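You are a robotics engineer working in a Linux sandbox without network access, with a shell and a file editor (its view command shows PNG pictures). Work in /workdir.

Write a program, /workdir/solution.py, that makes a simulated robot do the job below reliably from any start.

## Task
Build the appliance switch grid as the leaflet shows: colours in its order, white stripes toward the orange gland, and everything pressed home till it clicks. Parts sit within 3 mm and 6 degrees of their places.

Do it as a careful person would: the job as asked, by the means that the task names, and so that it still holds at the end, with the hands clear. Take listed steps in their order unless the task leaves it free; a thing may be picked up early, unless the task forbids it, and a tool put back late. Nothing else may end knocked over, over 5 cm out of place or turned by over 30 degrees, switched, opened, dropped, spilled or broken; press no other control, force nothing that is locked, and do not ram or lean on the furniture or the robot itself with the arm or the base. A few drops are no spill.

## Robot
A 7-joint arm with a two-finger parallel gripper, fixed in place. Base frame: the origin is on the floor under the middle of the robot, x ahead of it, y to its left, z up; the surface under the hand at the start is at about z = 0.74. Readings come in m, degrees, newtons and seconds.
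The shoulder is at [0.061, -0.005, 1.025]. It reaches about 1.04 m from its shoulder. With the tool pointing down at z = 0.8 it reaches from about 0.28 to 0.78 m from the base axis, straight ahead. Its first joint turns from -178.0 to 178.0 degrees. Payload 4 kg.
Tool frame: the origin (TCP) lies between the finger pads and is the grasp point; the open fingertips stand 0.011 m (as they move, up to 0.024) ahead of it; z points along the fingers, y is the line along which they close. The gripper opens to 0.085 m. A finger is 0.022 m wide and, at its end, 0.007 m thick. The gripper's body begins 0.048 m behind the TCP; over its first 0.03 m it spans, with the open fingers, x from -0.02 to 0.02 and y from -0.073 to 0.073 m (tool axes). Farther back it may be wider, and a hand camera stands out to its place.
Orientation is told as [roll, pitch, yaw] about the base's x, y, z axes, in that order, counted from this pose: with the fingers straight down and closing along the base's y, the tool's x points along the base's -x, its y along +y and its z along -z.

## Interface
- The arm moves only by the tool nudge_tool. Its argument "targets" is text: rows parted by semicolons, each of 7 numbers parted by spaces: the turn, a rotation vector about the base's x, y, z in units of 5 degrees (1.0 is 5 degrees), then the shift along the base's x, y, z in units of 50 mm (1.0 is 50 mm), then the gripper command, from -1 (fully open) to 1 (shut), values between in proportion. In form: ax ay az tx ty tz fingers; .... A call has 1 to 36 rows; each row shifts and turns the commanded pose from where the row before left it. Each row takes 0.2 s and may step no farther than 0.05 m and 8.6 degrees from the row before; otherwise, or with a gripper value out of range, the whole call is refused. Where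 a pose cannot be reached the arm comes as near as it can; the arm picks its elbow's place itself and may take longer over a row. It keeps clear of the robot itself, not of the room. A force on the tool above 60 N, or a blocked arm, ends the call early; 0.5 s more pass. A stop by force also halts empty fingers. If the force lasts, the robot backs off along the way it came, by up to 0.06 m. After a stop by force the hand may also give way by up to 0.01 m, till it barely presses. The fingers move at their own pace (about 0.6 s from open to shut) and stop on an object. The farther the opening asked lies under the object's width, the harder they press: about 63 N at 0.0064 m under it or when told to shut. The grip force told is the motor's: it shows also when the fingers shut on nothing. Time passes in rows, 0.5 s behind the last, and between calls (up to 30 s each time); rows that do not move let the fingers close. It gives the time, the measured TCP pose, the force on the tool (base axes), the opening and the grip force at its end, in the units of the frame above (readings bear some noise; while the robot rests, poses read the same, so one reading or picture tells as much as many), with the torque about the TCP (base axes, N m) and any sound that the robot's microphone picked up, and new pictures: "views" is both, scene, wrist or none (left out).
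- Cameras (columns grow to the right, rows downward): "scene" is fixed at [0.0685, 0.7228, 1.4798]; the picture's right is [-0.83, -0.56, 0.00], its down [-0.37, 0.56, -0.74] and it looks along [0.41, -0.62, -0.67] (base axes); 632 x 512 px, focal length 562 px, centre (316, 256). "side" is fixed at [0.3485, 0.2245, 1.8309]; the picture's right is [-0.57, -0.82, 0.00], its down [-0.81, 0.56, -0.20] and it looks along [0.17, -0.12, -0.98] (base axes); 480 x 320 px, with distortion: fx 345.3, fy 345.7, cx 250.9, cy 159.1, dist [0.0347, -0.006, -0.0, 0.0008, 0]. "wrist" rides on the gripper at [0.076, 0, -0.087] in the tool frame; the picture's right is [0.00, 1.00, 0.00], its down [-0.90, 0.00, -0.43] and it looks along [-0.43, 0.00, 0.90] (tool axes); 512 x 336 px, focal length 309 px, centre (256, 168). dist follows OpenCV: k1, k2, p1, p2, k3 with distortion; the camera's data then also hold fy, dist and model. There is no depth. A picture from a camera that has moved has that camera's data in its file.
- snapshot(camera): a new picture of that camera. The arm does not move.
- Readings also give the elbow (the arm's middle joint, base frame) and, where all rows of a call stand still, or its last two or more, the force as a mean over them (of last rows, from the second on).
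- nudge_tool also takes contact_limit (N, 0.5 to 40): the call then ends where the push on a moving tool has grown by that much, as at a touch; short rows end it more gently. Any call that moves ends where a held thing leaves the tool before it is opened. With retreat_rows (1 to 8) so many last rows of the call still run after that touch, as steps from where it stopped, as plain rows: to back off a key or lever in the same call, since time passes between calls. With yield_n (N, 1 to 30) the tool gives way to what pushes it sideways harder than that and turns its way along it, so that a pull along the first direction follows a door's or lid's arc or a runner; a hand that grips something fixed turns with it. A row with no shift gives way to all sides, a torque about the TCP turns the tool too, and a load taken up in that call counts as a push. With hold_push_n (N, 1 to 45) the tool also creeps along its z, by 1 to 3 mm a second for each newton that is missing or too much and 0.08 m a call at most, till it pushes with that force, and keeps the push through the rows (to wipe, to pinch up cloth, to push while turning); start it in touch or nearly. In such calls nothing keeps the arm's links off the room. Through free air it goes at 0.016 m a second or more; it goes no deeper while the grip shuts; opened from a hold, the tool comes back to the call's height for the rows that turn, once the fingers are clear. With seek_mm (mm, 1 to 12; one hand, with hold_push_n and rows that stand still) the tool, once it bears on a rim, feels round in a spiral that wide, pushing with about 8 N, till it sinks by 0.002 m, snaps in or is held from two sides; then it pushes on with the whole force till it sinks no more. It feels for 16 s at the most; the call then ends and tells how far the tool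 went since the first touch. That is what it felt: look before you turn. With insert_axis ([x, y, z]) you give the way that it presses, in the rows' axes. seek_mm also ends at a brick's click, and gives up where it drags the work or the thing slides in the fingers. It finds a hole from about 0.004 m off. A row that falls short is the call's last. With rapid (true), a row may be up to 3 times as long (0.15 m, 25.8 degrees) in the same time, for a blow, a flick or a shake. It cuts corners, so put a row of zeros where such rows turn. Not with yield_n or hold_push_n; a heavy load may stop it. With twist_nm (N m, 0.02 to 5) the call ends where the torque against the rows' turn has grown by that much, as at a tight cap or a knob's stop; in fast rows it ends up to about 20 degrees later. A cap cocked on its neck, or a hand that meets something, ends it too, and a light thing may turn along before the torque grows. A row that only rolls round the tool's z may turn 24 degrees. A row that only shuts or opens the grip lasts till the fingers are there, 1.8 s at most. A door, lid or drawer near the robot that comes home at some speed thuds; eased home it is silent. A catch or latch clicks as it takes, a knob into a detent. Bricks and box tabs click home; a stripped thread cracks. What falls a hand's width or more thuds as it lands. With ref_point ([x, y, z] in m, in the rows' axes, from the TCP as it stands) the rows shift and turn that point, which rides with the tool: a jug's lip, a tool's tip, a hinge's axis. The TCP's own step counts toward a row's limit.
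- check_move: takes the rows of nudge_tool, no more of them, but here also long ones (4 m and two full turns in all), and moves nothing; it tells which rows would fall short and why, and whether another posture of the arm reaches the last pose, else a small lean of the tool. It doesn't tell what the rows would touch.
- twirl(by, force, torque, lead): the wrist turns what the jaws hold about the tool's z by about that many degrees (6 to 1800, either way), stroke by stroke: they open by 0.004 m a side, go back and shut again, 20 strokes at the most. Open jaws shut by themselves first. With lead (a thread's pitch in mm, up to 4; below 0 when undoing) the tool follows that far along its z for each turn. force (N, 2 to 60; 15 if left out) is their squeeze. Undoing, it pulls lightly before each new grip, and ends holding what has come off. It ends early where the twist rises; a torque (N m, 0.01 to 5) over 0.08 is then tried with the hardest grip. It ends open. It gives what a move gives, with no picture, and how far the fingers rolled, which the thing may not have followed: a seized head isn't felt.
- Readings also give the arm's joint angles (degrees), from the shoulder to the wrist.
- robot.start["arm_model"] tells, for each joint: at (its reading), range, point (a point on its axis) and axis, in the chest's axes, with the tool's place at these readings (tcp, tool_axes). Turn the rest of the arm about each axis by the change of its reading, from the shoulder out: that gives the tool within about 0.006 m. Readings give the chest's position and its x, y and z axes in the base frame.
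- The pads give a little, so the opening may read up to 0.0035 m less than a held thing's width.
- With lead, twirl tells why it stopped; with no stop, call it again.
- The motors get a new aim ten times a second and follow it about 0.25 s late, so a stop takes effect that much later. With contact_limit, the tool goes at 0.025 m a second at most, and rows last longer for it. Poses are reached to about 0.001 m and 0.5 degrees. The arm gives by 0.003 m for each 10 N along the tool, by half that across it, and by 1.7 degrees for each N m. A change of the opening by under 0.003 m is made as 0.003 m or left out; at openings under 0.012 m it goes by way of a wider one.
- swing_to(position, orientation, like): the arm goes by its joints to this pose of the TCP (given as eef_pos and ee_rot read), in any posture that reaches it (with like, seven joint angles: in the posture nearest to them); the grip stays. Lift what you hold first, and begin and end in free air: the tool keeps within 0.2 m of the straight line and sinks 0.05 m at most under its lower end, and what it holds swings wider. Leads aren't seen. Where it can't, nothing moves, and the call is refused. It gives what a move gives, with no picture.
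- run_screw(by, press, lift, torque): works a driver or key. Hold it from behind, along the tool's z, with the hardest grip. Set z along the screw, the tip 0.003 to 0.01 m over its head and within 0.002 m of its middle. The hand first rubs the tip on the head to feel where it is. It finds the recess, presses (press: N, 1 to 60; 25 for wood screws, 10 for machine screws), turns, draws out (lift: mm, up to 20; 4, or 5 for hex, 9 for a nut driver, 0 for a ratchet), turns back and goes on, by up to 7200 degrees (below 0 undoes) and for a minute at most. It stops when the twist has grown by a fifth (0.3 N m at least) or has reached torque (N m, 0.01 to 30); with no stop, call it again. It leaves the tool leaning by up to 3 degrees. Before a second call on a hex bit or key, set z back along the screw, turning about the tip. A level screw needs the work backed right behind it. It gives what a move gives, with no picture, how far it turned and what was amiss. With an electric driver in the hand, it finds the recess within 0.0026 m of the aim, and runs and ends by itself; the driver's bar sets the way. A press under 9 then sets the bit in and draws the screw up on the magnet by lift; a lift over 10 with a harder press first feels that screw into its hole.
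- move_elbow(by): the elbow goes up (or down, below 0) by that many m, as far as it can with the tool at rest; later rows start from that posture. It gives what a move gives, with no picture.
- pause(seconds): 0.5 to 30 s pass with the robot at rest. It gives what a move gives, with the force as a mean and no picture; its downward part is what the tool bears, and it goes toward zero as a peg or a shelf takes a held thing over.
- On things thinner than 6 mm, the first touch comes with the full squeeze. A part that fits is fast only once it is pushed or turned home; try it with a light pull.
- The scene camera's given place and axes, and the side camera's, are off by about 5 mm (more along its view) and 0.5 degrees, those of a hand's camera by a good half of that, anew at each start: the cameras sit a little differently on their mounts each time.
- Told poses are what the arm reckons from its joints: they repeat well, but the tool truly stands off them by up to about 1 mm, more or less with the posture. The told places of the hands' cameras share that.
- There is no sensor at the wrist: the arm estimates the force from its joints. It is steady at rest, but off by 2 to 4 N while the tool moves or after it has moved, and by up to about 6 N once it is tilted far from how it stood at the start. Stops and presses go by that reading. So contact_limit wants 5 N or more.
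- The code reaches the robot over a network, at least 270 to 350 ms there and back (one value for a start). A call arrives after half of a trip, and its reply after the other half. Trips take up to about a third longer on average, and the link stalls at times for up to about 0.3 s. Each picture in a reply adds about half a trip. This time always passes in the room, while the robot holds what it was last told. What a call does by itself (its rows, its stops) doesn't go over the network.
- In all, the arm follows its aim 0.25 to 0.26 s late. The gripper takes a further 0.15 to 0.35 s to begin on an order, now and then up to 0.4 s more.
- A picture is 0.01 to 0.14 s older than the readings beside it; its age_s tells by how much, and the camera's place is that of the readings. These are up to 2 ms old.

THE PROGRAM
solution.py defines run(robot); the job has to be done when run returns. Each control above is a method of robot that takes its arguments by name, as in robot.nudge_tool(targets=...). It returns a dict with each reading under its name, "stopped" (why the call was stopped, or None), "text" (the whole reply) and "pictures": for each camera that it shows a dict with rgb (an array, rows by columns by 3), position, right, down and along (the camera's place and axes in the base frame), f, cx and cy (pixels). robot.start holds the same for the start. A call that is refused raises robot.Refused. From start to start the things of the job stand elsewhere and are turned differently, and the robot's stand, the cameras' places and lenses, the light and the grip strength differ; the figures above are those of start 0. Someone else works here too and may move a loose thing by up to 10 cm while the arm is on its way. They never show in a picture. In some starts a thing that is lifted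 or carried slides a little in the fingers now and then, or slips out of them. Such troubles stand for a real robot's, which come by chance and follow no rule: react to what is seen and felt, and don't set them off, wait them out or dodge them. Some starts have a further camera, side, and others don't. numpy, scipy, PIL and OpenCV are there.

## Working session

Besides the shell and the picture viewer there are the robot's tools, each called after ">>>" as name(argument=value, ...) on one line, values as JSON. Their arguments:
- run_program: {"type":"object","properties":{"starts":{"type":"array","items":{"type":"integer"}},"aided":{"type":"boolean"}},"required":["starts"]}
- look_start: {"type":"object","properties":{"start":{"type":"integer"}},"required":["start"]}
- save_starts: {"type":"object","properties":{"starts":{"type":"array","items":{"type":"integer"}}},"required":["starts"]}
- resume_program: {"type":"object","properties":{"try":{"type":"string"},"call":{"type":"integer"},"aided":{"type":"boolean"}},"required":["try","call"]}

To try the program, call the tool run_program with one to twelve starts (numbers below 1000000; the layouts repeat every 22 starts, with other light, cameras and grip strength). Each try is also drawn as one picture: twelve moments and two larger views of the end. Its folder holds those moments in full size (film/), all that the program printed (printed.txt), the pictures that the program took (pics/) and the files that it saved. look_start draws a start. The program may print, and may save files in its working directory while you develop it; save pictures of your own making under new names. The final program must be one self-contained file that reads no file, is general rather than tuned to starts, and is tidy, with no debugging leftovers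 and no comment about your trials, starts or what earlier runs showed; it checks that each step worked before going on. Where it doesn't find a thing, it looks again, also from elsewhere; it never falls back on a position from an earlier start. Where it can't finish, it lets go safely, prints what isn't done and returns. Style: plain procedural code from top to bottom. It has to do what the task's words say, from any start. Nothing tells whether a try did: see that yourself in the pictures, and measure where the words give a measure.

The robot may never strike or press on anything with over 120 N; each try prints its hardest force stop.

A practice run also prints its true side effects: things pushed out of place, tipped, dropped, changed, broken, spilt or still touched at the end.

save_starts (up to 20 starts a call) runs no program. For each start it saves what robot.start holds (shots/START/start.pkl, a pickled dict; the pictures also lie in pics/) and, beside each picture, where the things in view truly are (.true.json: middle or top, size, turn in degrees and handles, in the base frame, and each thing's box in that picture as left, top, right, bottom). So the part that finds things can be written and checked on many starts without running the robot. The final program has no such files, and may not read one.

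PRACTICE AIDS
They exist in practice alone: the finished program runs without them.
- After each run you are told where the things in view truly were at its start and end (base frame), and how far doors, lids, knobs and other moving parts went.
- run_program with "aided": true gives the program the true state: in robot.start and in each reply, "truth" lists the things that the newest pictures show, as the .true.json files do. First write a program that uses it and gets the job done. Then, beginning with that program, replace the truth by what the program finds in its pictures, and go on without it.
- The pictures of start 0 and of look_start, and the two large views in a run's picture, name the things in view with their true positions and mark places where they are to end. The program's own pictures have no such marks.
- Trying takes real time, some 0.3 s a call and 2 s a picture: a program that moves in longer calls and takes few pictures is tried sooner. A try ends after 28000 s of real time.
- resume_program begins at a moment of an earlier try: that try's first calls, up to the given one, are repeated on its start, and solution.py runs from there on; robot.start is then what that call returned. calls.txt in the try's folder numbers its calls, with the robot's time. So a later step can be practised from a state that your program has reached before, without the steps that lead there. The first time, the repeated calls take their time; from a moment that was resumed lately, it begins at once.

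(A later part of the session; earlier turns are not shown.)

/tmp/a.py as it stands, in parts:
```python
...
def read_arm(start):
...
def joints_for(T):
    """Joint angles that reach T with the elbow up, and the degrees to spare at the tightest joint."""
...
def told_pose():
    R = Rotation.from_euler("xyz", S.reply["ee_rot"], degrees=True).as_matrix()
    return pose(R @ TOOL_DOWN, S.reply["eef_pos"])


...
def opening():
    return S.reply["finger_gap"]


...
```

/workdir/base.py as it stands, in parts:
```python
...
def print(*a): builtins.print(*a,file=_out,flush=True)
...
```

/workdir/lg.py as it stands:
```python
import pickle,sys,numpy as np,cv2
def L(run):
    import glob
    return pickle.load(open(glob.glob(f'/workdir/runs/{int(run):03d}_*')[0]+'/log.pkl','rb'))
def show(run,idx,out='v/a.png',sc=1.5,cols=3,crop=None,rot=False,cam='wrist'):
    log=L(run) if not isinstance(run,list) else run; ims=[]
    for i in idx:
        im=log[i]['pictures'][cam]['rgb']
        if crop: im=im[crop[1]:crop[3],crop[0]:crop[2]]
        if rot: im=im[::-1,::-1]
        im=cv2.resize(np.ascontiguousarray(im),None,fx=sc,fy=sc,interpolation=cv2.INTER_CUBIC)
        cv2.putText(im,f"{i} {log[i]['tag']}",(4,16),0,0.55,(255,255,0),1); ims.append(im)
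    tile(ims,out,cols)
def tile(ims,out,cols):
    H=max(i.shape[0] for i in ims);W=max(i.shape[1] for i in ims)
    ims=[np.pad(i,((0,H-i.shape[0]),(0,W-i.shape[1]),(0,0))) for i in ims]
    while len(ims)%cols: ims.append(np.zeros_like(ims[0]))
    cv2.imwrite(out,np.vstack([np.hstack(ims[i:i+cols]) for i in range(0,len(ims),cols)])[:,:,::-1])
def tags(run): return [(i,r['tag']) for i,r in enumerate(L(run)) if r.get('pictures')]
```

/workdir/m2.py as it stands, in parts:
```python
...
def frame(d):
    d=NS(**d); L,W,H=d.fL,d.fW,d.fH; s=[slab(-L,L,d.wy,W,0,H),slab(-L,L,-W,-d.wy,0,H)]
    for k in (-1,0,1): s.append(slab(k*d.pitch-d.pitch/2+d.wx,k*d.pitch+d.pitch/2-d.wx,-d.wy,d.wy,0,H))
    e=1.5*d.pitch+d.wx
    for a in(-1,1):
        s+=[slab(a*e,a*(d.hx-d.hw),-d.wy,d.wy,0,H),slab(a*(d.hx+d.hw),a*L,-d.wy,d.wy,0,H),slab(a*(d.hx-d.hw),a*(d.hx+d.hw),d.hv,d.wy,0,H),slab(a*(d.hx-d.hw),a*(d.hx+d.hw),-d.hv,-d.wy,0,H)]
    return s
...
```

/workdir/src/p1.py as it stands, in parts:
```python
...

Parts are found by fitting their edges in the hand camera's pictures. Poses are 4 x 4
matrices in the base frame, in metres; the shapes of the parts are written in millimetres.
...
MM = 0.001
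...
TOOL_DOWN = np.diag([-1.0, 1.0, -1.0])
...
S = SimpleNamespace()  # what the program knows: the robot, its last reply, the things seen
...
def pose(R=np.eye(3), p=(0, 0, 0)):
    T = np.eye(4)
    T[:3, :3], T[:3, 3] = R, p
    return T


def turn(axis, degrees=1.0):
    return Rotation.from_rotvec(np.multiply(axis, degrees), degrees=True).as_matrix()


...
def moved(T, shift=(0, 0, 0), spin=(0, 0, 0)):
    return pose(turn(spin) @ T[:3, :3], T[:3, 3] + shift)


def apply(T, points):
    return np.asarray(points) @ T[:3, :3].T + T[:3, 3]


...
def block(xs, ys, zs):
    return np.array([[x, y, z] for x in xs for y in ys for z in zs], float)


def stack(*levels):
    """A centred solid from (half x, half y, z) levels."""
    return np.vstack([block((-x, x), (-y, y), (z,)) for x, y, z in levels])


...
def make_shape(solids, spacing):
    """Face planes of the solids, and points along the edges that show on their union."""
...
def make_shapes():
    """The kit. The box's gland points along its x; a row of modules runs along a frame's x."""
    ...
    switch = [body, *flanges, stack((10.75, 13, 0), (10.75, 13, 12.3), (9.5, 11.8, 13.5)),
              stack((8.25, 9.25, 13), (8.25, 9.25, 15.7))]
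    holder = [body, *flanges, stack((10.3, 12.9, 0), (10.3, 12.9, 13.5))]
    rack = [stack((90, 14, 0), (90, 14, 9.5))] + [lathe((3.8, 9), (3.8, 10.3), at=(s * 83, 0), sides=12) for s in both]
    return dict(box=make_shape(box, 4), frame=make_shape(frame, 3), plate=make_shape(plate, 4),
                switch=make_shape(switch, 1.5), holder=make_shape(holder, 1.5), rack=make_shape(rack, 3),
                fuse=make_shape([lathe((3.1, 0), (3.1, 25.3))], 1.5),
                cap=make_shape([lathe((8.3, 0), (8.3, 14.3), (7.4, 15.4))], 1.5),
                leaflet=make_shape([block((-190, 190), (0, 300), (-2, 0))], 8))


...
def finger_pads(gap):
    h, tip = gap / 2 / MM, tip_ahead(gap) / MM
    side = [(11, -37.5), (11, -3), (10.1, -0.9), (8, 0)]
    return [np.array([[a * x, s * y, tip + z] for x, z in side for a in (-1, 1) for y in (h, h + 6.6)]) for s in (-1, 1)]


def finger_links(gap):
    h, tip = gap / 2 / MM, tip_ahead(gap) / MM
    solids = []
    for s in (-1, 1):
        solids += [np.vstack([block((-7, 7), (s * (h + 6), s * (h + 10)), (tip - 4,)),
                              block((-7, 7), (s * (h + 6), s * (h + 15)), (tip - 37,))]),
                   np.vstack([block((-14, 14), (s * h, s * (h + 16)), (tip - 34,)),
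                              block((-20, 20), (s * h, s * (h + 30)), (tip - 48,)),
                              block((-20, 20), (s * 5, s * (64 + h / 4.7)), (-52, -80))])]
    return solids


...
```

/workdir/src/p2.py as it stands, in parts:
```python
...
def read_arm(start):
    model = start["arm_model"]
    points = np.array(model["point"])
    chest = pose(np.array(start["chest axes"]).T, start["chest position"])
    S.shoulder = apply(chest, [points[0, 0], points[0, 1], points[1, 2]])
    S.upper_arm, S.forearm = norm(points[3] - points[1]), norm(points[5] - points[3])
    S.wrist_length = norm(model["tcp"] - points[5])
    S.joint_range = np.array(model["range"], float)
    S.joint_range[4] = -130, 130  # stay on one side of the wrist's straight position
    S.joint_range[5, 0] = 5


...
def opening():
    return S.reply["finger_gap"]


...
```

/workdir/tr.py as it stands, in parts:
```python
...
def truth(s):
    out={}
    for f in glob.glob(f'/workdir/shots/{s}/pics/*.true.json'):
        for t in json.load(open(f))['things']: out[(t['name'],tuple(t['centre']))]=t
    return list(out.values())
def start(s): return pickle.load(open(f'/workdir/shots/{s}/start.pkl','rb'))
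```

View /workdir/v/a.png

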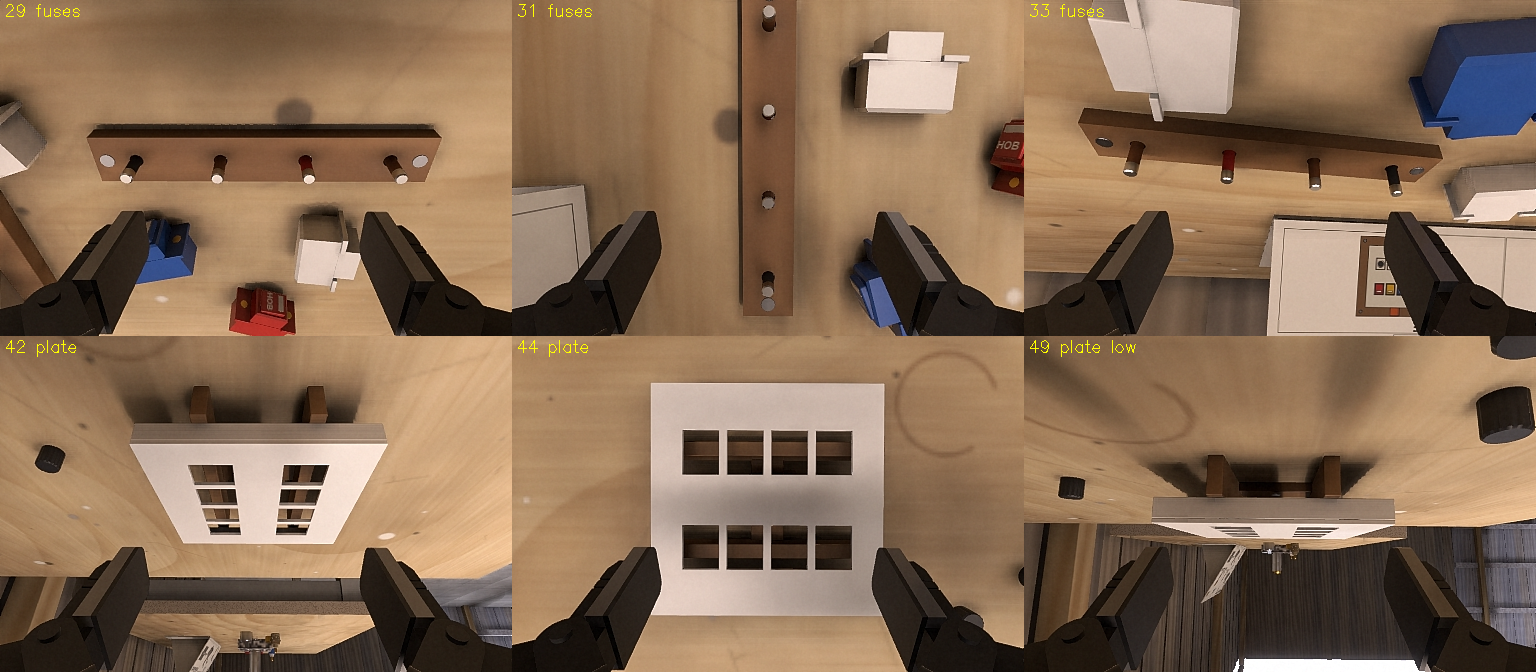

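```bash
cd /workdir; python3 - <<'EOF'
s=open('src/p1.py').read()
s=s.replace("""                leaflet=make_shape([block((-190, 190), (0, 300), (-2, 0))], 8))""",
"""                stand=make_shape([block((-90, 90), (s * 29, s * 41), (0, 24.5)) for s in both], 8),
                leaflet=make_shape([block((-212, 212), (0, 305), (-2, 0))], 8))""")
open('src/p1.py','w').write(s)
EOF
cat > src/p3.py <<'EOF'


# ---------------------------------------------------------------- pictures

def camera_place(picture):
    R = Rotation.from_matrix(np.c_[picture["right"], picture["down"], picture["along"]]).as_matrix()
    return pose(R, picture["position"])


def make_view(picture, gap):
    view = SimpleNamespace(told=camera_place(picture), rgb=picture["rgb"].astype("f4"), gap=gap, f=picture["f"],
                           centre=np.array([picture["cx"], picture["cy"]]) - 0.5, colours=None)
    place_view(view)
    return view


def place_view(view):
    """Set the camera's and the hand's pose, and mark the pixels that the fingers cover."""
    view.T = view.told @ S.camera_fix
    view.hand = view.told @ inv(S.mount) @ S.hand_offset
    fingers = [solid * MM for solid in finger_pads(view.gap) + finger_links(view.gap)]
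    view.fingers = grown(silhouette(view, fingers, view.hand), 1)


def take_view():
    return make_view(S.robot.snapshot(camera="wrist")["pictures"]["wrist"], opening())


def project(view, points):
    Q = (points - view.T[:3, 3]) @ view.T[:3, :3]
    return Q[..., :2] / np.maximum(Q[..., 2:], 0.005) * view.f + view.centre


def on_level(view, pixels, z):
    x = (np.asarray(pixels) - view.centre) / view.f
    rays = np.concatenate([x, np.ones_like(x[..., :1])], axis=-1) @ view.T[:3, :3].T
    return view.T[:3, 3] + rays * (z - view.T[2, 3]) / np.minimum(rays[..., 2:], -0.01)


def sample(image, pixels):
    return cv2.remap(image, pixels.astype("f4"), None, cv2.INTER_LINEAR, borderMode=cv2.BORDER_REPLICATE)


def fill(size, polygons):
    mask = np.zeros(size, "u1")
    for polygon in polygons:
        cv2.fillConvexPoly(mask, cv2.convexHull((polygon * 16).astype("i4")), 1, cv2.LINE_8, 4)
    return mask


def silhouette(view, solids, T):
    return fill(view.rgb.shape[:2], [project(view, apply(T, solid)) for solid in solids])


def grown(mask, pixels):
    return cv2.dilate(mask, cv2.getStructuringElement(cv2.MORPH_ELLIPSE, (2 * pixels + 1,) * 2))


def middle(thing):
    return apply(thing.T, S.shapes[thing.kind].middle)


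def range_of(view, thing):
    return norm(middle(thing) - view.T[:3, 3])


def in_picture(view, points, border=3):
    pixels, (height, width) = project(view, points), view.fingers.shape
    inside = (pixels > border).all(1) & (pixels < (width - 1 - border, height - 1 - border)).all(1)
    return inside & (sample(view.fingers, pixels[None])[0] == 0)


# ---------------------------------------------------------------- colours, measured against the bench's wood

def ramp(x, zero, one):
    return np.clip((x - zero) / (one - zero), 0, 1)


def tints(rgb):
    """Redness, blueness and lightness, as logarithms."""
    logs = np.log(rgb + 4)
    return np.stack([logs[..., 0] - logs[..., 1], logs[..., 2] - logs[..., 1], logs[..., 1]], axis=-1)


def colours(view):
    """For each colour's name, how surely each pixel has it."""
    if view.colours is None:
        tint = tints(cv2.GaussianBlur(view.rgb, (0, 0), 0.7)) - S.wood
        wood = (np.abs(tint) < (0.07, 0.09, 0.9)).all(2) & (view.fingers == 0)
        if wood.mean() > 0.1:
            tint -= np.median(tint[wood], axis=0)
        u, v, light = tint.transpose(2, 0, 1)
        weight = cv2.blur(cv2.blur(wood.astype("f4"), (61, 61)), (61, 61))
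        light = light - cv2.blur(cv2.blur((wood * light).astype("f4"), (61, 61)), (61, 61)) / (weight + 0.01)
        c = dict(green=ramp(-u - v, 0.1, 0.3) * ramp(-u, 0.12, 0.25), blue=ramp(v - u, 0.56, 0.72),
                 red=ramp(u, 0.3, 0.5) * ramp(v, -0.6, -0.4), yellow=ramp(-v, 0.25, 0.4) * ramp(u, 0.45, 0.3),
                 orange=ramp(u, 0.3, 0.5) * ramp(-v, 0.35, 0.55))
        plain = 1 - np.max(list(c.values()), axis=0)
        c["black"] = plain * ramp(light, -0.6, -1.0)
        c["white"] = plain * ramp(v, 0.04, 0.11) * ramp(light, -1.0, -0.7)
        c["grey"] = plain * np.maximum(ramp(v, 0.06, 0.14), c["black"]) * ramp(light, 0.2, 0.0)
        c["brown"] = plain * ramp(u - v, 0.06, 0.16) * ramp(light, -0.15, -0.35)
        c["mixed"] = np.max([c["white"], c["black"], c["brown"], c["orange"]], axis=0)
        c["wood"] = 1 - np.maximum(c["mixed"], 1 - plain)
        view.colours, view.light = {name: value.astype("f4") for name, value in c.items()}, light
    return view.colours


# ---------------------------------------------------------------- fitting a shape's edges

def blocked(shape, eye, points):
    """Which of the points the shape hides from the eye; all in the shape's frame."""
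    height = shape.planes[:, :3] @ eye + shape.planes[:, 3] + 0.04 * MM
    slope = (points - eye) @ shape.planes[:, :3].T
    slope[np.abs(slope) < 1e-12] = 1e-12
    crossing = -height / slope
    enters = np.maximum.reduceat(np.where(slope < 0, crossing, 0), shape.first, axis=1)
    leaves = np.minimum.reduceat(np.where(slope > 0, crossing, 1), shape.first, axis=1)
    return (enters < leaves).any(axis=1)


def hidden_by(things, eye, points):
    hidden = np.zeros(len(points), bool)
    rays = (points - eye) / norm(points - eye, axis=1, keepdims=True)
    for thing in things:
        shape, back = S.shapes[thing.kind], inv(thing.T)
        near = norm(np.cross(rays, middle(thing) - eye), axis=1) < shape.radius
        if near.any():
            hidden[near] |= blocked(shape, apply(back, eye), apply(back, points[near]))
    return hidden


def outline(view, shape, T, around):
    """Points on the shape's edges that show in the view, and the edges' directions."""
    eye = apply(inv(T), view.T[:3, 3])
    one, two = (((eye - shape.points) * n).sum(1) > 0 for n in (shape.n1, shape.n2))
    k = np.flatnonzero(np.where(shape.sharp, one | two, one ^ two) & in_picture(view, apply(T, shape.points)))
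    k = k[~blocked(shape, eye, shape.points[k])]
    k = k[~hidden_by(around, view.T[:3, 3], apply(T, shape.points[k]))]
    return apply(T, shape.points[k]), shape.along[k] @ T[:3, :3].T


def match_edges(view, points, along, reach):
    """Look across each edge point for the picture's edge.

    Gives the offset in pixels, a weight, and how the offset changes per metre that the point moves.
    """
    pixels = project(view, points)
    tangent = project(view, points + 0.1 * MM * along) - pixels
    tangent /= norm(tangent, axis=1, keepdims=True) + 1e-12
    normal = tangent[:, ::-1] * (-1, 1)
    steps = np.arange(-reach - 1, reach + 1.01, 0.5)
    across = pixels[:, None] + steps[:, None] * normal[:, None]
    profile = sum(sample(view.rgb, across + side * tangent[:, None]) for side in (-1, 0, 1)) / 3
    contrast = norm(profile[:, 2:] - profile[:, :-2], axis=2) / (profile[:, 1:-1].mean(2) + 40) * 100
    before, at, after = contrast[:, :-2], contrast[:, 1:-1], contrast[:, 2:]
    merit = (at >= before) * (at > after) * np.sqrt(at) * np.exp(-(steps[2:-2] / reach) ** 2)
    best = np.arange(len(points)), merit.argmax(1)
    bend = np.minimum(before[best] - 2 * at[best] + after[best], -1e-6)
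    offset = steps[2:-2][best[1]] + np.clip(0.25 * (before[best] - after[best]) / bend, -0.25, 0.25)
    depth = (points - view.T[:3, 3]) @ view.T[:3, 2]
    slope = np.c_[normal * view.f, -(normal * (pixels - view.centre)).sum(1)] / depth[:, None] @ view.T[:3, :3].T
    return offset, ramp(at[best], 1.5, 7.5) * (merit[best] > 0), slope


def motion_rows(slope, levers, axes=np.eye(3)):
    """Change of the offsets per millimetre along, and per degree about, the axes."""
    return np.c_[slope @ axes * MM, np.cross(levers, slope) @ axes * np.radians(1)]


def robust_step(rows, offset, weight, reach, spread, so_far):
    """One least-squares step that plays down stray edges and keeps within the spread allowed."""
    step, free = np.zeros(len(spread)), np.asarray(spread) > 0
    A, prior = rows[:, free], 1 / np.asarray(spread, float)[free] ** 2
    for scale in (reach / 1.5, reach / 3, reach / 4):
        w = weight / (1 + ((offset - rows @ step) / scale) ** 2)
        step[free] = np.linalg.solve(A.T * w @ A + np.diag(prior), A.T @ (w * offset) - prior * so_far[free])
    return step


def fit(shape, T, views, around=(), spread=(10, 10, 0, 0, 0, 20), reaches=(4, 3, 2, 1.5), axes=np.eye(3)):
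    """Move the shape onto its edges in the views. Gives its pose and the share of its edges found."""
    so_far, support = np.zeros(6), 0
    for reach in reaches:
        pivot, found = apply(T, shape.middle), []
        for view in views:
            points, along = outline(view, shape, T, around)
            if len(points) > 4:
                found.append((points, *match_edges(view, points, along, reach)))
        if not found:
            return T, 0
        points, offset, weight, slope = (np.concatenate(column) for column in zip(*found))
        rows = motion_rows(slope, points - pivot, axes)
        step = robust_step(rows, offset, weight, reach, spread, so_far)
        so_far += step
        R = turn(axes @ step[3:])
        T = pose(R, pivot - R @ pivot + axes @ step[:3] * MM) @ T
        support = (weight * np.exp(-(offset - rows @ step) ** 2)).mean()
    return T, support


# ---------------------------------------------------------------- finding things on the bench

SWITCH_COLOURS = ("green", "blue", "yellow", "red")
KIT = [("plate", "white", 1), ("frame", "grey", 2), *[("switch", colour, 1) for colour in SWITCH_COLOURS],
       ("holder", "white", 4), ("cap", "black", 4)]


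def resting_poses(kind):
    """The ways in which a kind can rest: (pose over the bench, headings that differ, handicap)."""
    module = [(turn(Y, -85), 0, 360, 0), (np.eye(3), 0, 180, 0), (turn(X, 180), 0, 180, 0.1),
              (turn(X, 80), 0, 360, 0.1)]
    ways = dict(switch=module, holder=module, leaflet=[(turn(X, 60), 0, 360, 0)],
                plate=[(np.eye(3), 0.0248, 180, 0), (np.eye(3), 0, 180, 0.05)],
                cap=[(np.eye(3), 0, 1, 0), (turn(X, 90), 0, 180, 0.05)],
                fuse=[(turn(X, 90), 0, 180, 0), (np.eye(3), 0, 1, 0.05)]).get(kind, [(np.eye(3), 0, 180, 0)])
    shape = S.shapes[kind]
    return [(pose(R, -R @ shape.middle * (1, 1, 0) + (S.bench + height - (shape.corners @ R[2]).min()) * Z),
             period, handicap) for R, height, period, handicap in ways]


def slide_outline(view, evidence, shape, poses):
    """Slide the shape's silhouette, at each pose, over the evidence. Gives (score, pose) for each."""
    centre = apply(poses[0], shape.middle)
    pixel = project(view, centre)
    scale = min(1.5, 30 * norm(centre - view.T[:3, 3]) / (view.f * shape.radius))
    smooth = cv2.GaussianBlur(evidence, (0, 0), 0.4 / scale)
    window = cv2.warpAffine(smooth, np.c_[scale * np.eye(2), 60 - scale * pixel], (121, 121))
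    results = []
    for T in poses:
        inner = fill((81, 81), [(project(view, apply(T, solid)) - pixel) * scale + 40 for solid in shape.solids])
        ring = grown(inner, 3) - inner
        template = (inner / max(inner.sum(), 1) - ring / max(ring.sum(), 1)).astype("f4") / 2
        _, score, _, at = cv2.minMaxLoc(cv2.matchTemplate(window, template, cv2.TM_CCORR))
        results.append((score, moved(T, on_level(view, pixel + np.subtract(at, 20) / scale, centre[2]) - centre)))
    return results


def agreement(view, thing, unknown):
    """Shares of the thing's silhouette that show and that have its colour, and of its rim that have not."""
    shape, colour = S.shapes[thing.kind], colours(view)[thing.colour]
    inner = silhouette(view, shape.solids, thing.T)
    ring = grown(inner, max(2, int(0.1 * shape.radius * view.f / range_of(view, thing)))) > inner
    inside, ring = (inner > 0) & ~unknown, ring & ~unknown
    if inside.sum() < 10 or ring.sum() < 10:
        return 0, 0, 0
    whole = in_picture(view, apply(thing.T, shape.points), 0).mean()
    return min(whole, inside.sum() / inner.sum()), colour[inside].mean(), 1 - colour[ring].mean()


def covered(view, things, margin=0.0):
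    """The pixels that the fingers or these things take up."""
    mask = view.fingers.copy()
    for thing in things:
        shape = S.shapes[thing.kind]
        if in_picture(view, apply(thing.T, shape.points), -20).any():
            slack = margin * (3 if thing.kind == "leaflet" else 1) * view.f / range_of(view, thing)
            mask |= grown(silhouette(view, shape.solids, thing.T), int(min(slack, 12)))
    return mask > 0


def recognise(view, kind, colour, pixel, unknown, around):
    """The pose of a thing of this kind near the pixel that best explains the picture."""
    shape = S.shapes[kind]
    evidence = (2 * colours(view)[colour] - 1) * ~unknown
    guesses = []
    for rest, period, handicap in resting_poses(kind):
        height = apply(rest, shape.middle)[2]
        place = on_level(view, pixel, height)
        for step in (30, 10, 5) if shape.radius > 0.06 else (30, 10):
            poses = [pose(turn(Z, yaw), place * (1, 1, 0)) @ rest for yaw in range(0, period, step)]
            results = slide_outline(view, evidence, shape, poses)
            scores = np.array([score for score, _ in results])
            place = apply(results[scores.argmax()][1], shape.middle)
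            if scores.max() < 0.2:
                break
        peaks = np.flatnonzero((scores >= np.roll(scores, 1)) & (scores >= np.roll(scores, -1)))
        guesses += [(scores[k] - handicap, handicap, results[k][1]) for k in peaks]
    guesses.sort(key=lambda guess: -guess[0])
    best = None
    for score, handicap, T in guesses[:5]:
        if score > max(0.25, guesses[0][0] - 0.15):
            thing = SimpleNamespace(kind=kind, colour=colour, fixed=False)
            thing.T, thing.support = fit(shape, T, [view], around, reaches=(5, 4, 3, 2, 1.5))
            thing.shown, thing.filled, thing.framed = agreement(view, thing, unknown)
            thing.merit = thing.filled + thing.framed - 1 + thing.support - handicap
            thing.range = range_of(view, thing) / max(thing.shown, 0.1) ** 2
            if best is None or thing.merit > best.merit:
                best = thing
    return best


def on_bench(view, thing, unknown):
    """Whether the thing is within reach and has wood around it."""
    inner = silhouette(view, S.shapes[thing.kind].solids, thing.T)
    ring = (grown(inner, 14) > grown(inner, 4)) & ~unknown
    return norm(middle(thing) - S.shoulder) < 1.2 and ring.any() and colours(view)["wood"][ring].mean() > 0.4


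def spot(view, kind, colour, known, least_shown=0.6):
    """Things of a kind and colour that show in the view, besides the known ones."""
    shape, found = S.shapes[kind], []
    unknown = covered(view, known, 0.002)
    height, width = unknown.shape
    places = on_level(view, np.dstack(np.meshgrid(np.arange(width), np.arange(height))), S.bench + 0.01)
    pixels_per_metre = view.f / np.maximum((places - view.T[:3, 3]) @ view.T[:3, 2], 0.05)
    left = (colours(view)[colour] > 0.5) & ~unknown & (norm(places - S.shoulder, axis=2) < 1.2)
    least_area = 0.2 * np.sort(np.ptp(shape.corners, axis=0))[1] * shape.radius
    for _ in range(10):
        count, labels, _, centres = cv2.connectedComponentsWithStats(left.astype("u1"))
        areas = np.bincount(labels.ravel(), (left / pixels_per_metre ** 2).ravel(), count)
        areas[areas > 16 * shape.radius ** 2] = 0
        k = areas.argmax()
        if areas[k] < least_area:
            break
        thing = recognise(view, kind, colour, centres[k], unknown, known + found)
        if thing and believable(view, thing, unknown, least_shown):
            found.append(thing)
            unknown |= covered(view, [thing], 0.002)
            left &= ~unknown
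        else:
            left &= labels != k
    return found


def believable(view, thing, unknown, least_shown):
    if thing.shown < least_shown or thing.filled < 0.6 or thing.merit < 0.9 or not on_bench(view, thing, unknown):
        return False
    inside = (silhouette(view, S.shapes[thing.kind].solids, thing.T) > 0) & ~unknown
    return thing.kind not in ("holder", "plate") or np.percentile(view.light[inside], 80) > -0.15
EOF
cat > dv.py <<'EOF'
# offline helpers on top of the real sources
import sys,glob,time,pickle; sys.path.insert(0,'/workdir')
from lg import L,tile,show,tags
for f in sorted(glob.glob('/workdir/src/p[0-9].py')): exec(compile(open(f).read(),f,'exec'))
np.set_printoptions(precision=4,suppress=True,linewidth=200)
def init(start):
    S.reply=start; S.hand_offset=np.eye(4); S.camera_fix=np.eye(4); S.hand_cache={}; S.things=[]; S.load=None; S.bench=.74
    if not hasattr(S,'shapes'): S.shapes=make_shapes()
    read_arm(start); S.mount=inv(told_pose())@camera_place(start['pictures']['wrist'])
def LV(log,i): return make_view(log[i]['pictures']['wrist'],log[i]['finger_gap'])
def draw(view,things,sc=2,crop=None,label=True,fing=False):
    im=cv2.resize(view.rgb.astype('u1'),None,fx=sc,fy=sc,interpolation=cv2.INTER_CUBIC); allp=[]
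    if fing:
        cs,_=cv2.findContours(cv2.resize(view.fingers,None,fx=sc,fy=sc,interpolation=0),0,1); cv2.drawContours(im,cs,-1,(255,0,255),1)
    for t in things:
        P,_=outline(view,S.shapes[t.kind],t.T,[o for o in things if o is not t])
        if not len(P): continue
        uv=(project(view,P)+.5)*sc-.5; allp.append(uv)
        for p in uv: cv2.circle(im,tuple((p*16).round().astype(int).tolist()),8,(0,255,255),-1,cv2.LINE_AA,4)
        if label and hasattr(t,'merit'): cv2.putText(im,f'{t.kind[:2]}{t.merit:.2f}',tuple(uv.min(0).astype(int).tolist()),0,.4,(0,0,255),1)
    if crop and allp:
        p=allp[0]; lo=np.maximum(p.min(0)-crop*sc,0).astype(int); hi=(p.max(0)+crop*sc).astype(int); im=im[lo[1]:hi[1],lo[0]:hi[0]]
    return im
def cmap(view):
    c=colours(view); im=np.zeros(view.rgb.shape,'f4')+(120,100,70)
    for n,col in dict(brown=(90,40,0),white=(255,255,255),black=(0,0,0),green=(0,200,0),blue=(0,0,255),red=(255,0,0),yellow=(255,255,0),orange=(255,128,0)).items():
        a=c[n][...,None]; im=im*(1-a)+a*np.array(col)
    return im.astype('u1')
EOF
cat > t1.py <<'EOF'
from dv import *
log=L(9); init(log[0]); views=[LV(log,i) for i,_ in tags(9)]
S.wood=np.median(np.vstack([tints(v.rgb)[v.fingers==0] for v in views]),0); print(S.wood)
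ims=[]
for v in views:
    found=[]; t0=time.time()
    for kind,colour,ls in [('leaflet','white',.15),('box','mixed',.6),('rack','brown',.6)]+[(k,c,.6) for k,c,_ in KIT]:
        f=spot(v,kind,colour,found,ls); found+=f
    print(round(time.time()-t0,1),[(t.kind[:2],round(t.shown,1),round(float(t.filled),2),round(float(t.framed),2),round(t.support,2)) for t in found])
    ims+=[draw(v,found,1,fing=True),cmap(v)]
tile(ims,'v/a.png',4)
EOF
python3 t1.py | sed 's/np.float64//g'
```

```text
[ 0.2231 -0.3268  4.9698]
3.6 [('ra', (1.0), 0.84, 0.98, (0.82)), ('sw', (1.0), 0.85, 1.0, (0.68)), ('sw', (1.0), 0.78, 1.0, (0.75)), ('sw', (1.0), 0.93, 0.85, (0.76)), ('ho', (1.0), 0.92, 0.95, (0.68)), ('ho', (1.0), 0.92, 0.87, (0.66)), ('ho', (1.0), 0.96, 0.92, (0.78)), ('ho', (1.0), 0.9, 0.93, (0.68)), ('ca', (0.7), 0.9, 0.58, (0.81)), ('ca', (0.6), 0.93, 0.69, (0.82)), ('ca', (0.9), 0.65, 0.81, (0.57))]
2.3 [('le', (0.4), 0.86, 0.88, (0.19)), ('sw', (1.0), 0.88, 0.99, (0.72)), ('ho', (1.0), 0.93, 0.92, (0.75)), ('ho', (1.0), 0.92, 0.86, (0.71)), ('ca', (0.8), 0.98, 0.49, (0.69)), ('ca', (0.9), 0.9, 0.64, (0.62))]
4.2 [('ra', (1.0), 0.9, 0.64, (0.64)), ('ra', (0.6), 0.89, 0.9, (0.59)), ('fr', (0.8), 0.78, 0.99, (0.82)), ('sw', (1.0), 0.87, 0.99, (0.79)), ('sw', (1.0), 0.74, 1.0, (0.85)), ('sw', (0.9), 0.91, 0.97, (0.71)), ('sw', (1.0), 0.91, 0.99, (0.69)), ('ho', (1.0), 0.94, 0.96, (0.71)), ('ho', (1.0), 0.97, 0.92, (0.64)), ('ca', (0.8), 0.95, 0.53, (0.63)), ('ca', (1.0), 0.69, 1.0, (0.72))]
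2.7 [('le', (0.5), 0.86, 0.92, (0.16)), ('fr', (1.0), 0.77, 0.99, (0.88)), ('sw', (1.0), 0.93, 0.83, (0.72)), ('ho', (1.0), 0.88, 0.91, (0.75)), ('ca', (1.0), 0.65, 1.0, (0.7))]
3.5 [('pl', (1.0), 1.0, 0.91, (0.71)), ('fr', (1.0), 0.96, 0.9, (0.81)), ('fr', (0.9), 0.85, 0.93, (0.85)), ('ca', (1.0), 0.76, 0.94, (0.68)), ('ca', (1.0), 0.74, 0.99, (0.67)), ('ca', (1.0), 0.65, 1.0, (0.76))]
3.1 [('le', (0.5), 0.8, 1.0, (0.31)), ('bo', (1.0), 0.9, 0.92, (0.82)), ('ra', (0.9), 0.87, 0.99, (0.94)), ('ho', (1.0), 0.98, 0.71, (0.65)), ('ca', (0.7), 0.91, 0.56, (0.59)), ('ca', (1.0), 0.76, 0.93, (0.73)), ('ca', (1.0), 0.8, 0.95, (0.71)), ('ca', (1.0), 0.63, 1.0, (0.75))]
3.8 [('ra', (1.0), 0.87, 0.99, (0.91)), ('sw', (1.0), 0.81, 1.0, (0.79)), ('sw', (0.8), 0.85, 0.99, (0.7)), ('ho', (1.0), 0.99, 0.83, (0.75)), ('ca', (1.0), 0.88, 0.59, (0.66))]
2.0 [('ra', (0.7), 0.66, 0.83, (0.53)), ('sw', (0.6), 0.8, 1.0, (0.7)), ('ca', (0.7), 0.9, 0.57, (0.64))]
```

View /workdir/v/a.png

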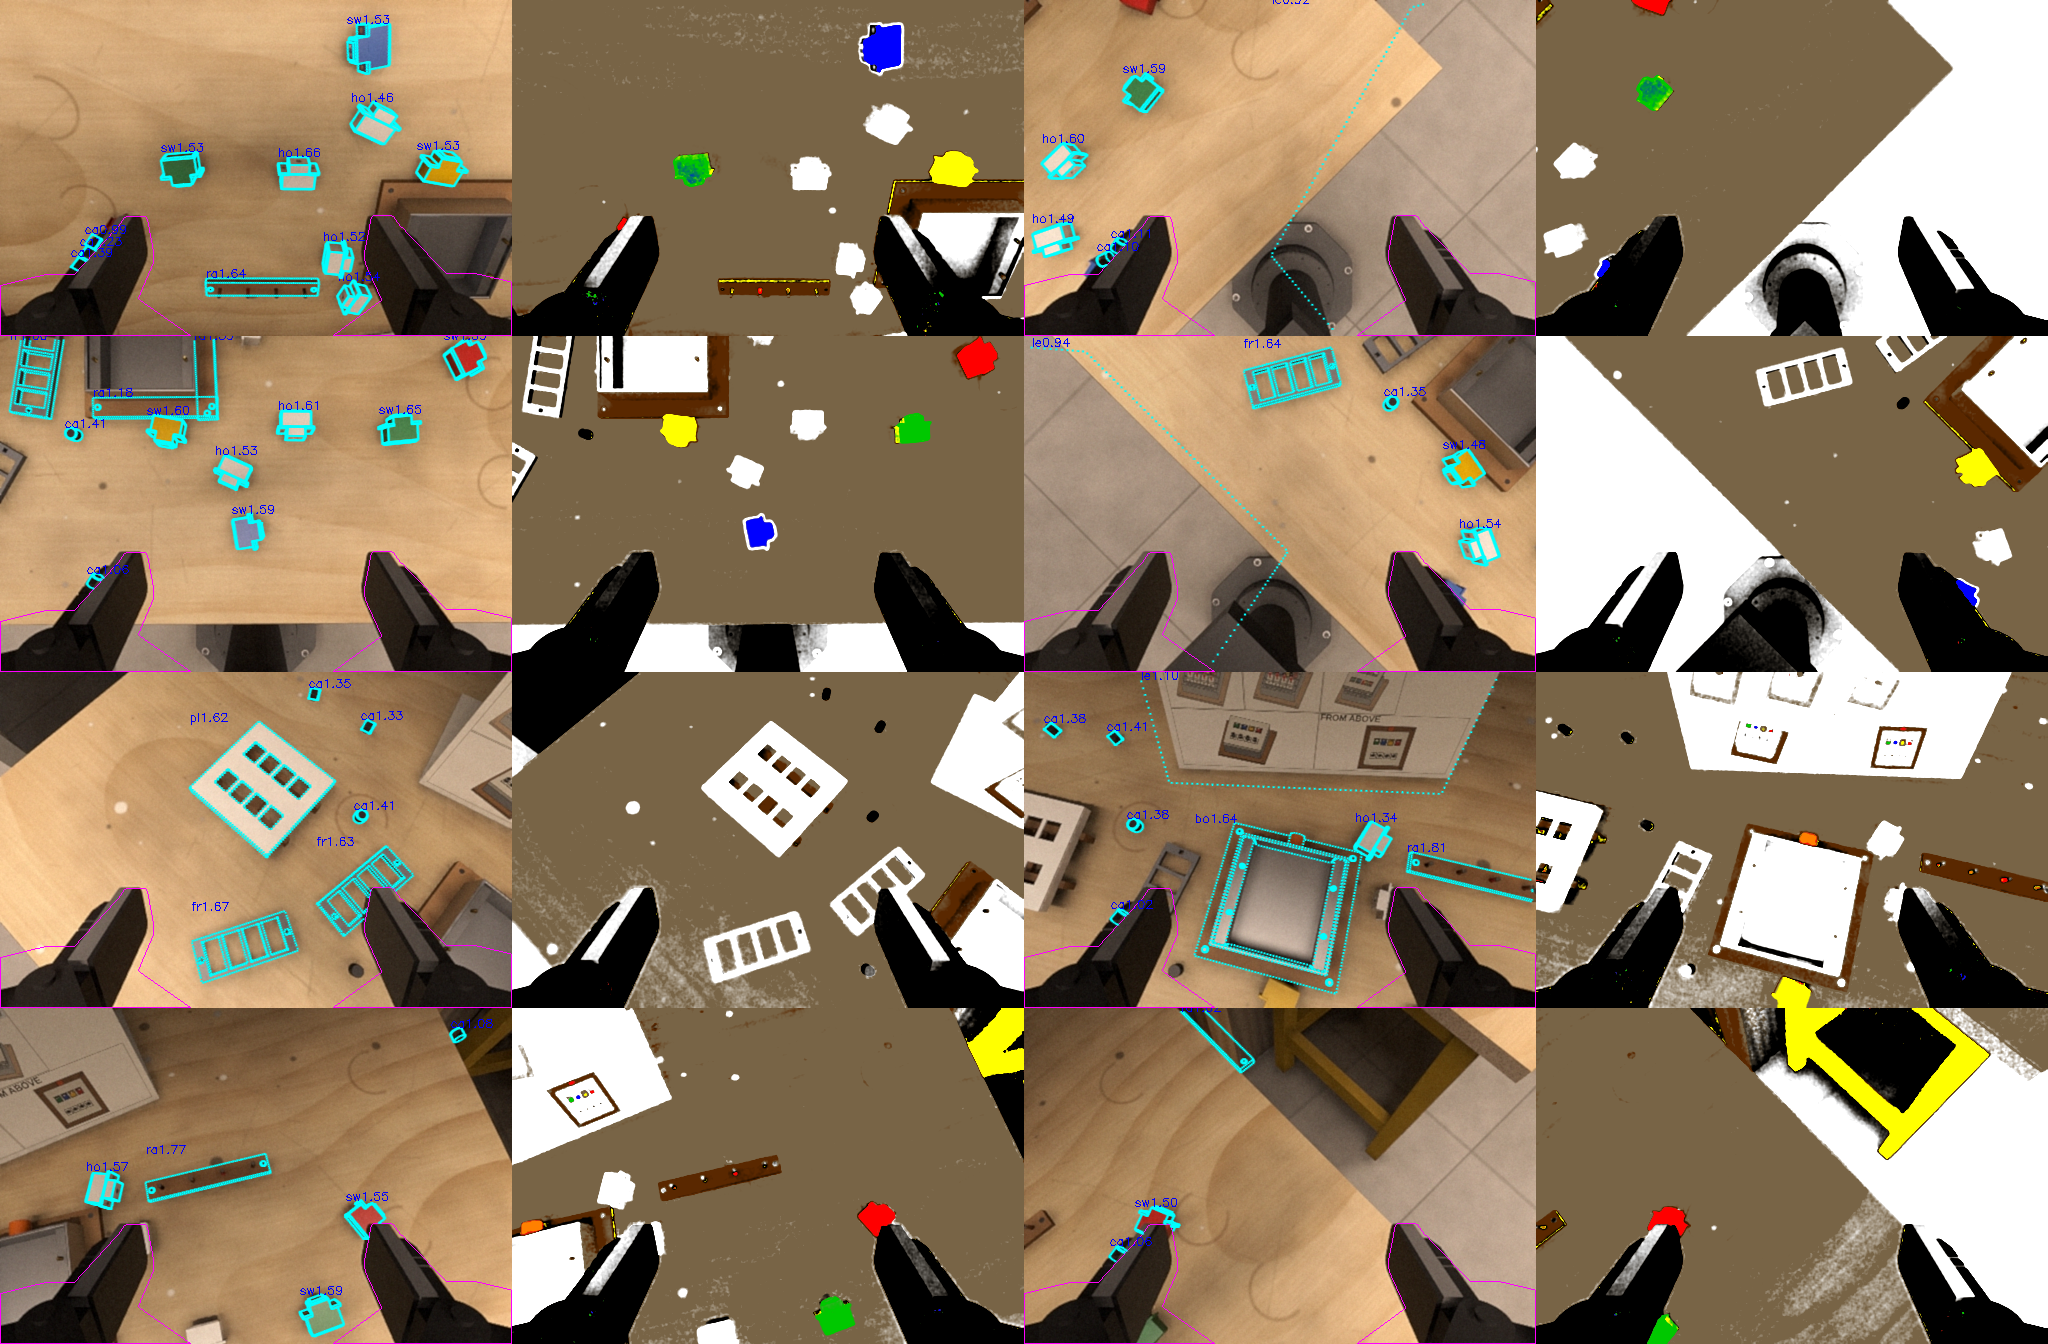

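```bash
cd /workdir; cat > t2.py <<'EOF'
from dv import *
log=L(4); init(log[0]); x=[1.14,2.84,-1.66,.2,-.29,-.22]; S.camera_fix=pose(turn(x[3:]),np.array(x[:3])*MM); S.hand_offset=pose(p=[0,.00072,0])
ims=[]
for i in (31,32,33,34,35,36):
    v=LV(log,i); v.rgb=np.clip(v.rgb/255,0,1)**.55*255; im=draw(v,[],2,fing=True)[340:]; cv2.putText(im,str(v.gap),(5,20),0,.6,(255,0,0)); ims.append(im)
tile(ims,'v/a.png',2)
EOF
python3 t2.py
```

```text
(no output)
```

View /workdir/v/a.png

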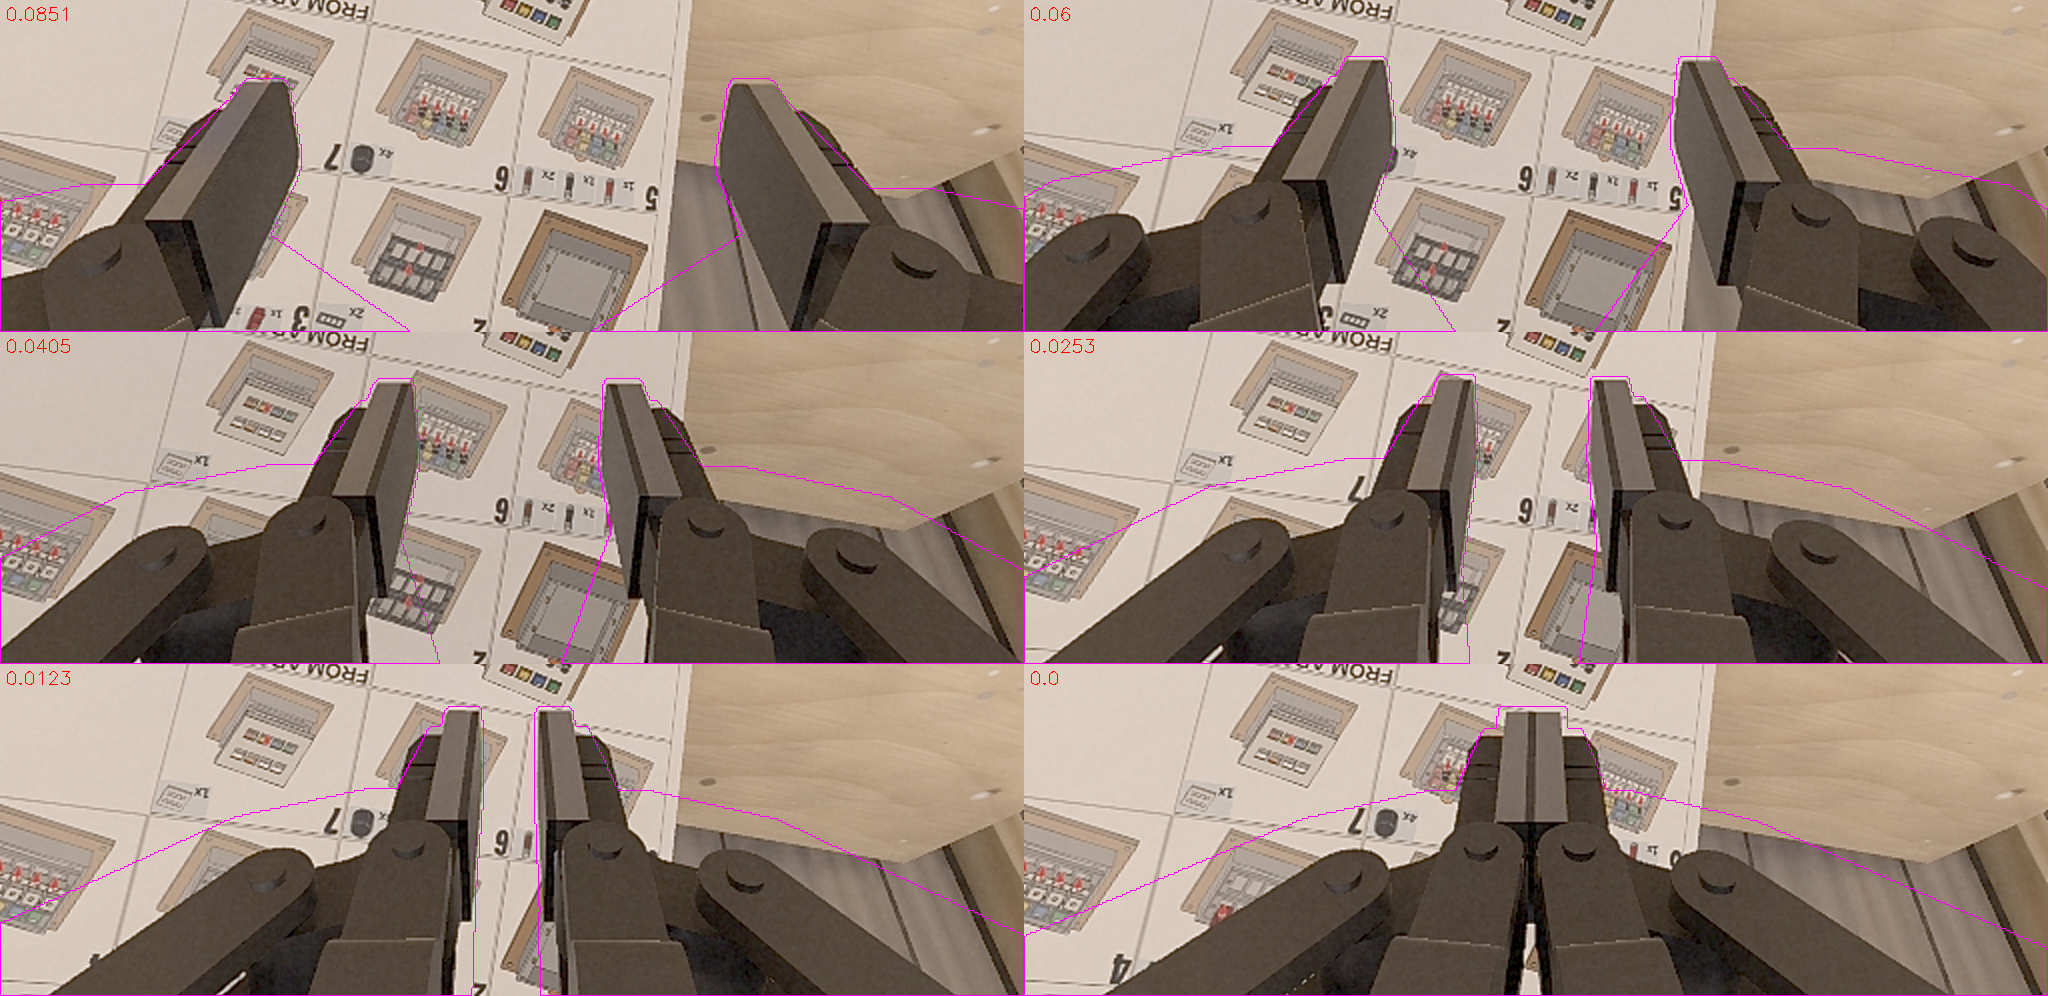

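```bash
cd /workdir; python3 - <<'EOF'
s=open('src/p1.py').read()
s=s.replace("""        solids += [np.vstack([block((-7, 7), (s * (h + 6), s * (h + 10)), (tip - 4,)),
                              block((-7, 7), (s * (h + 6), s * (h + 15)), (tip - 37,))]),""",
"""        solids += [np.vstack([block((-7, 7), (s * (h + 6), s * (h + out)), (tip - back,))
                              for out, back in ((10.5, 4.5), (14, 11), (15, 37))]),""")
open('src/p1.py','w').write(s)
EOF
python3 - <<'EOF'
from dv import *; from tr import *
for s in range(20):
    st=start(s); init(st); f=np.array([t['centre'] for t in truth(s) if t['name'].endswith('fuse')]); b=f.mean(0)-[.1,-.2545,0]
    R=turn(Z,90)@TOOL_DOWN
    print(s,b[:2].round(3),[round(joints_for(pose(R,[b[0]+.03,b[1]+.042,z]))[0][3]) for z in (.825,.85,.88,.9)],[t['name'][:3] for t in sorted([t for t in truth(s) if t['name'].endswith('fuse')],key=lambda t:-t['centre'][1])],end=' | ' if s%2==0 else '\n')
EOF
```

```text
0 [0.57 0.05] [82, 81, 79, 77] ['bla', 'bro', 'red', 'bro'] | 1 [0.67  0.149] [47, 45, 42, 39] ['bla', 'bro', 'red', 'bro']
2 [0.57 0.15] [76, 75, 72, 71] ['bla', 'bro', 'red', 'bro'] | 3 [ 0.57 -0.  ] [84, 82, 80, 79] ['bla', 'bro', 'red', 'bro']
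4 [0.62 0.2 ] [57, 56, 53, 51] ['bla', 'bro'] | 5 [ 0.57  -0.023] [84, 83, 81, 79] ['bro', 'red', 'bro']
6 [ 0.62  -0.023] [71, 70, 68, 66] ['bro', 'red', 'bro'] | 7 [ 0.62  -0.023] [71, 70, 68, 66] ['bro', 'red', 'bro']
8 [0.62 0.2 ] [57, 56, 53, 51] ['bla', 'bro', 'red', 'bro'] | 9 [ 0.62 -0.  ] [71, 70, 68, 66] ['bla', 'bro', 'red', 'bro']
10 [0.57 0.2 ] [71, 70, 68, 66] ['bla', 'bro', 'red', 'bro'] | 11 [0.62  0.232] [53, 51, 49, 47] ['bro']
12 [ 0.57 -0.  ] [84, 82, 80, 79] ['bla', 'bro', 'red', 'bro'] | 13 [0.62  0.099] [67, 65, 63, 62] ['bla', 'bro', 'red', 'bro']
14 [0.62  0.049] [70, 68, 66, 64] ['bla', 'bro', 'red', 'bro'] | 15 [0.57 0.05] [82, 81, 79, 77] ['bla', 'bro', 'red', 'bro']
16 [ 0.62 -0.  ] [71, 70, 68, 66] ['bla', 'bro', 'red', 'bro'] | 17 [0.62  0.122] [65, 64, 62, 60] ['bla', 'bro', 'red']
18 [0.62  0.055] [69, 68, 66, 64] ['red', 'bro'] | 19 [0.57  0.055] [82, 81, 79, 77] ['red', 'bro']
```

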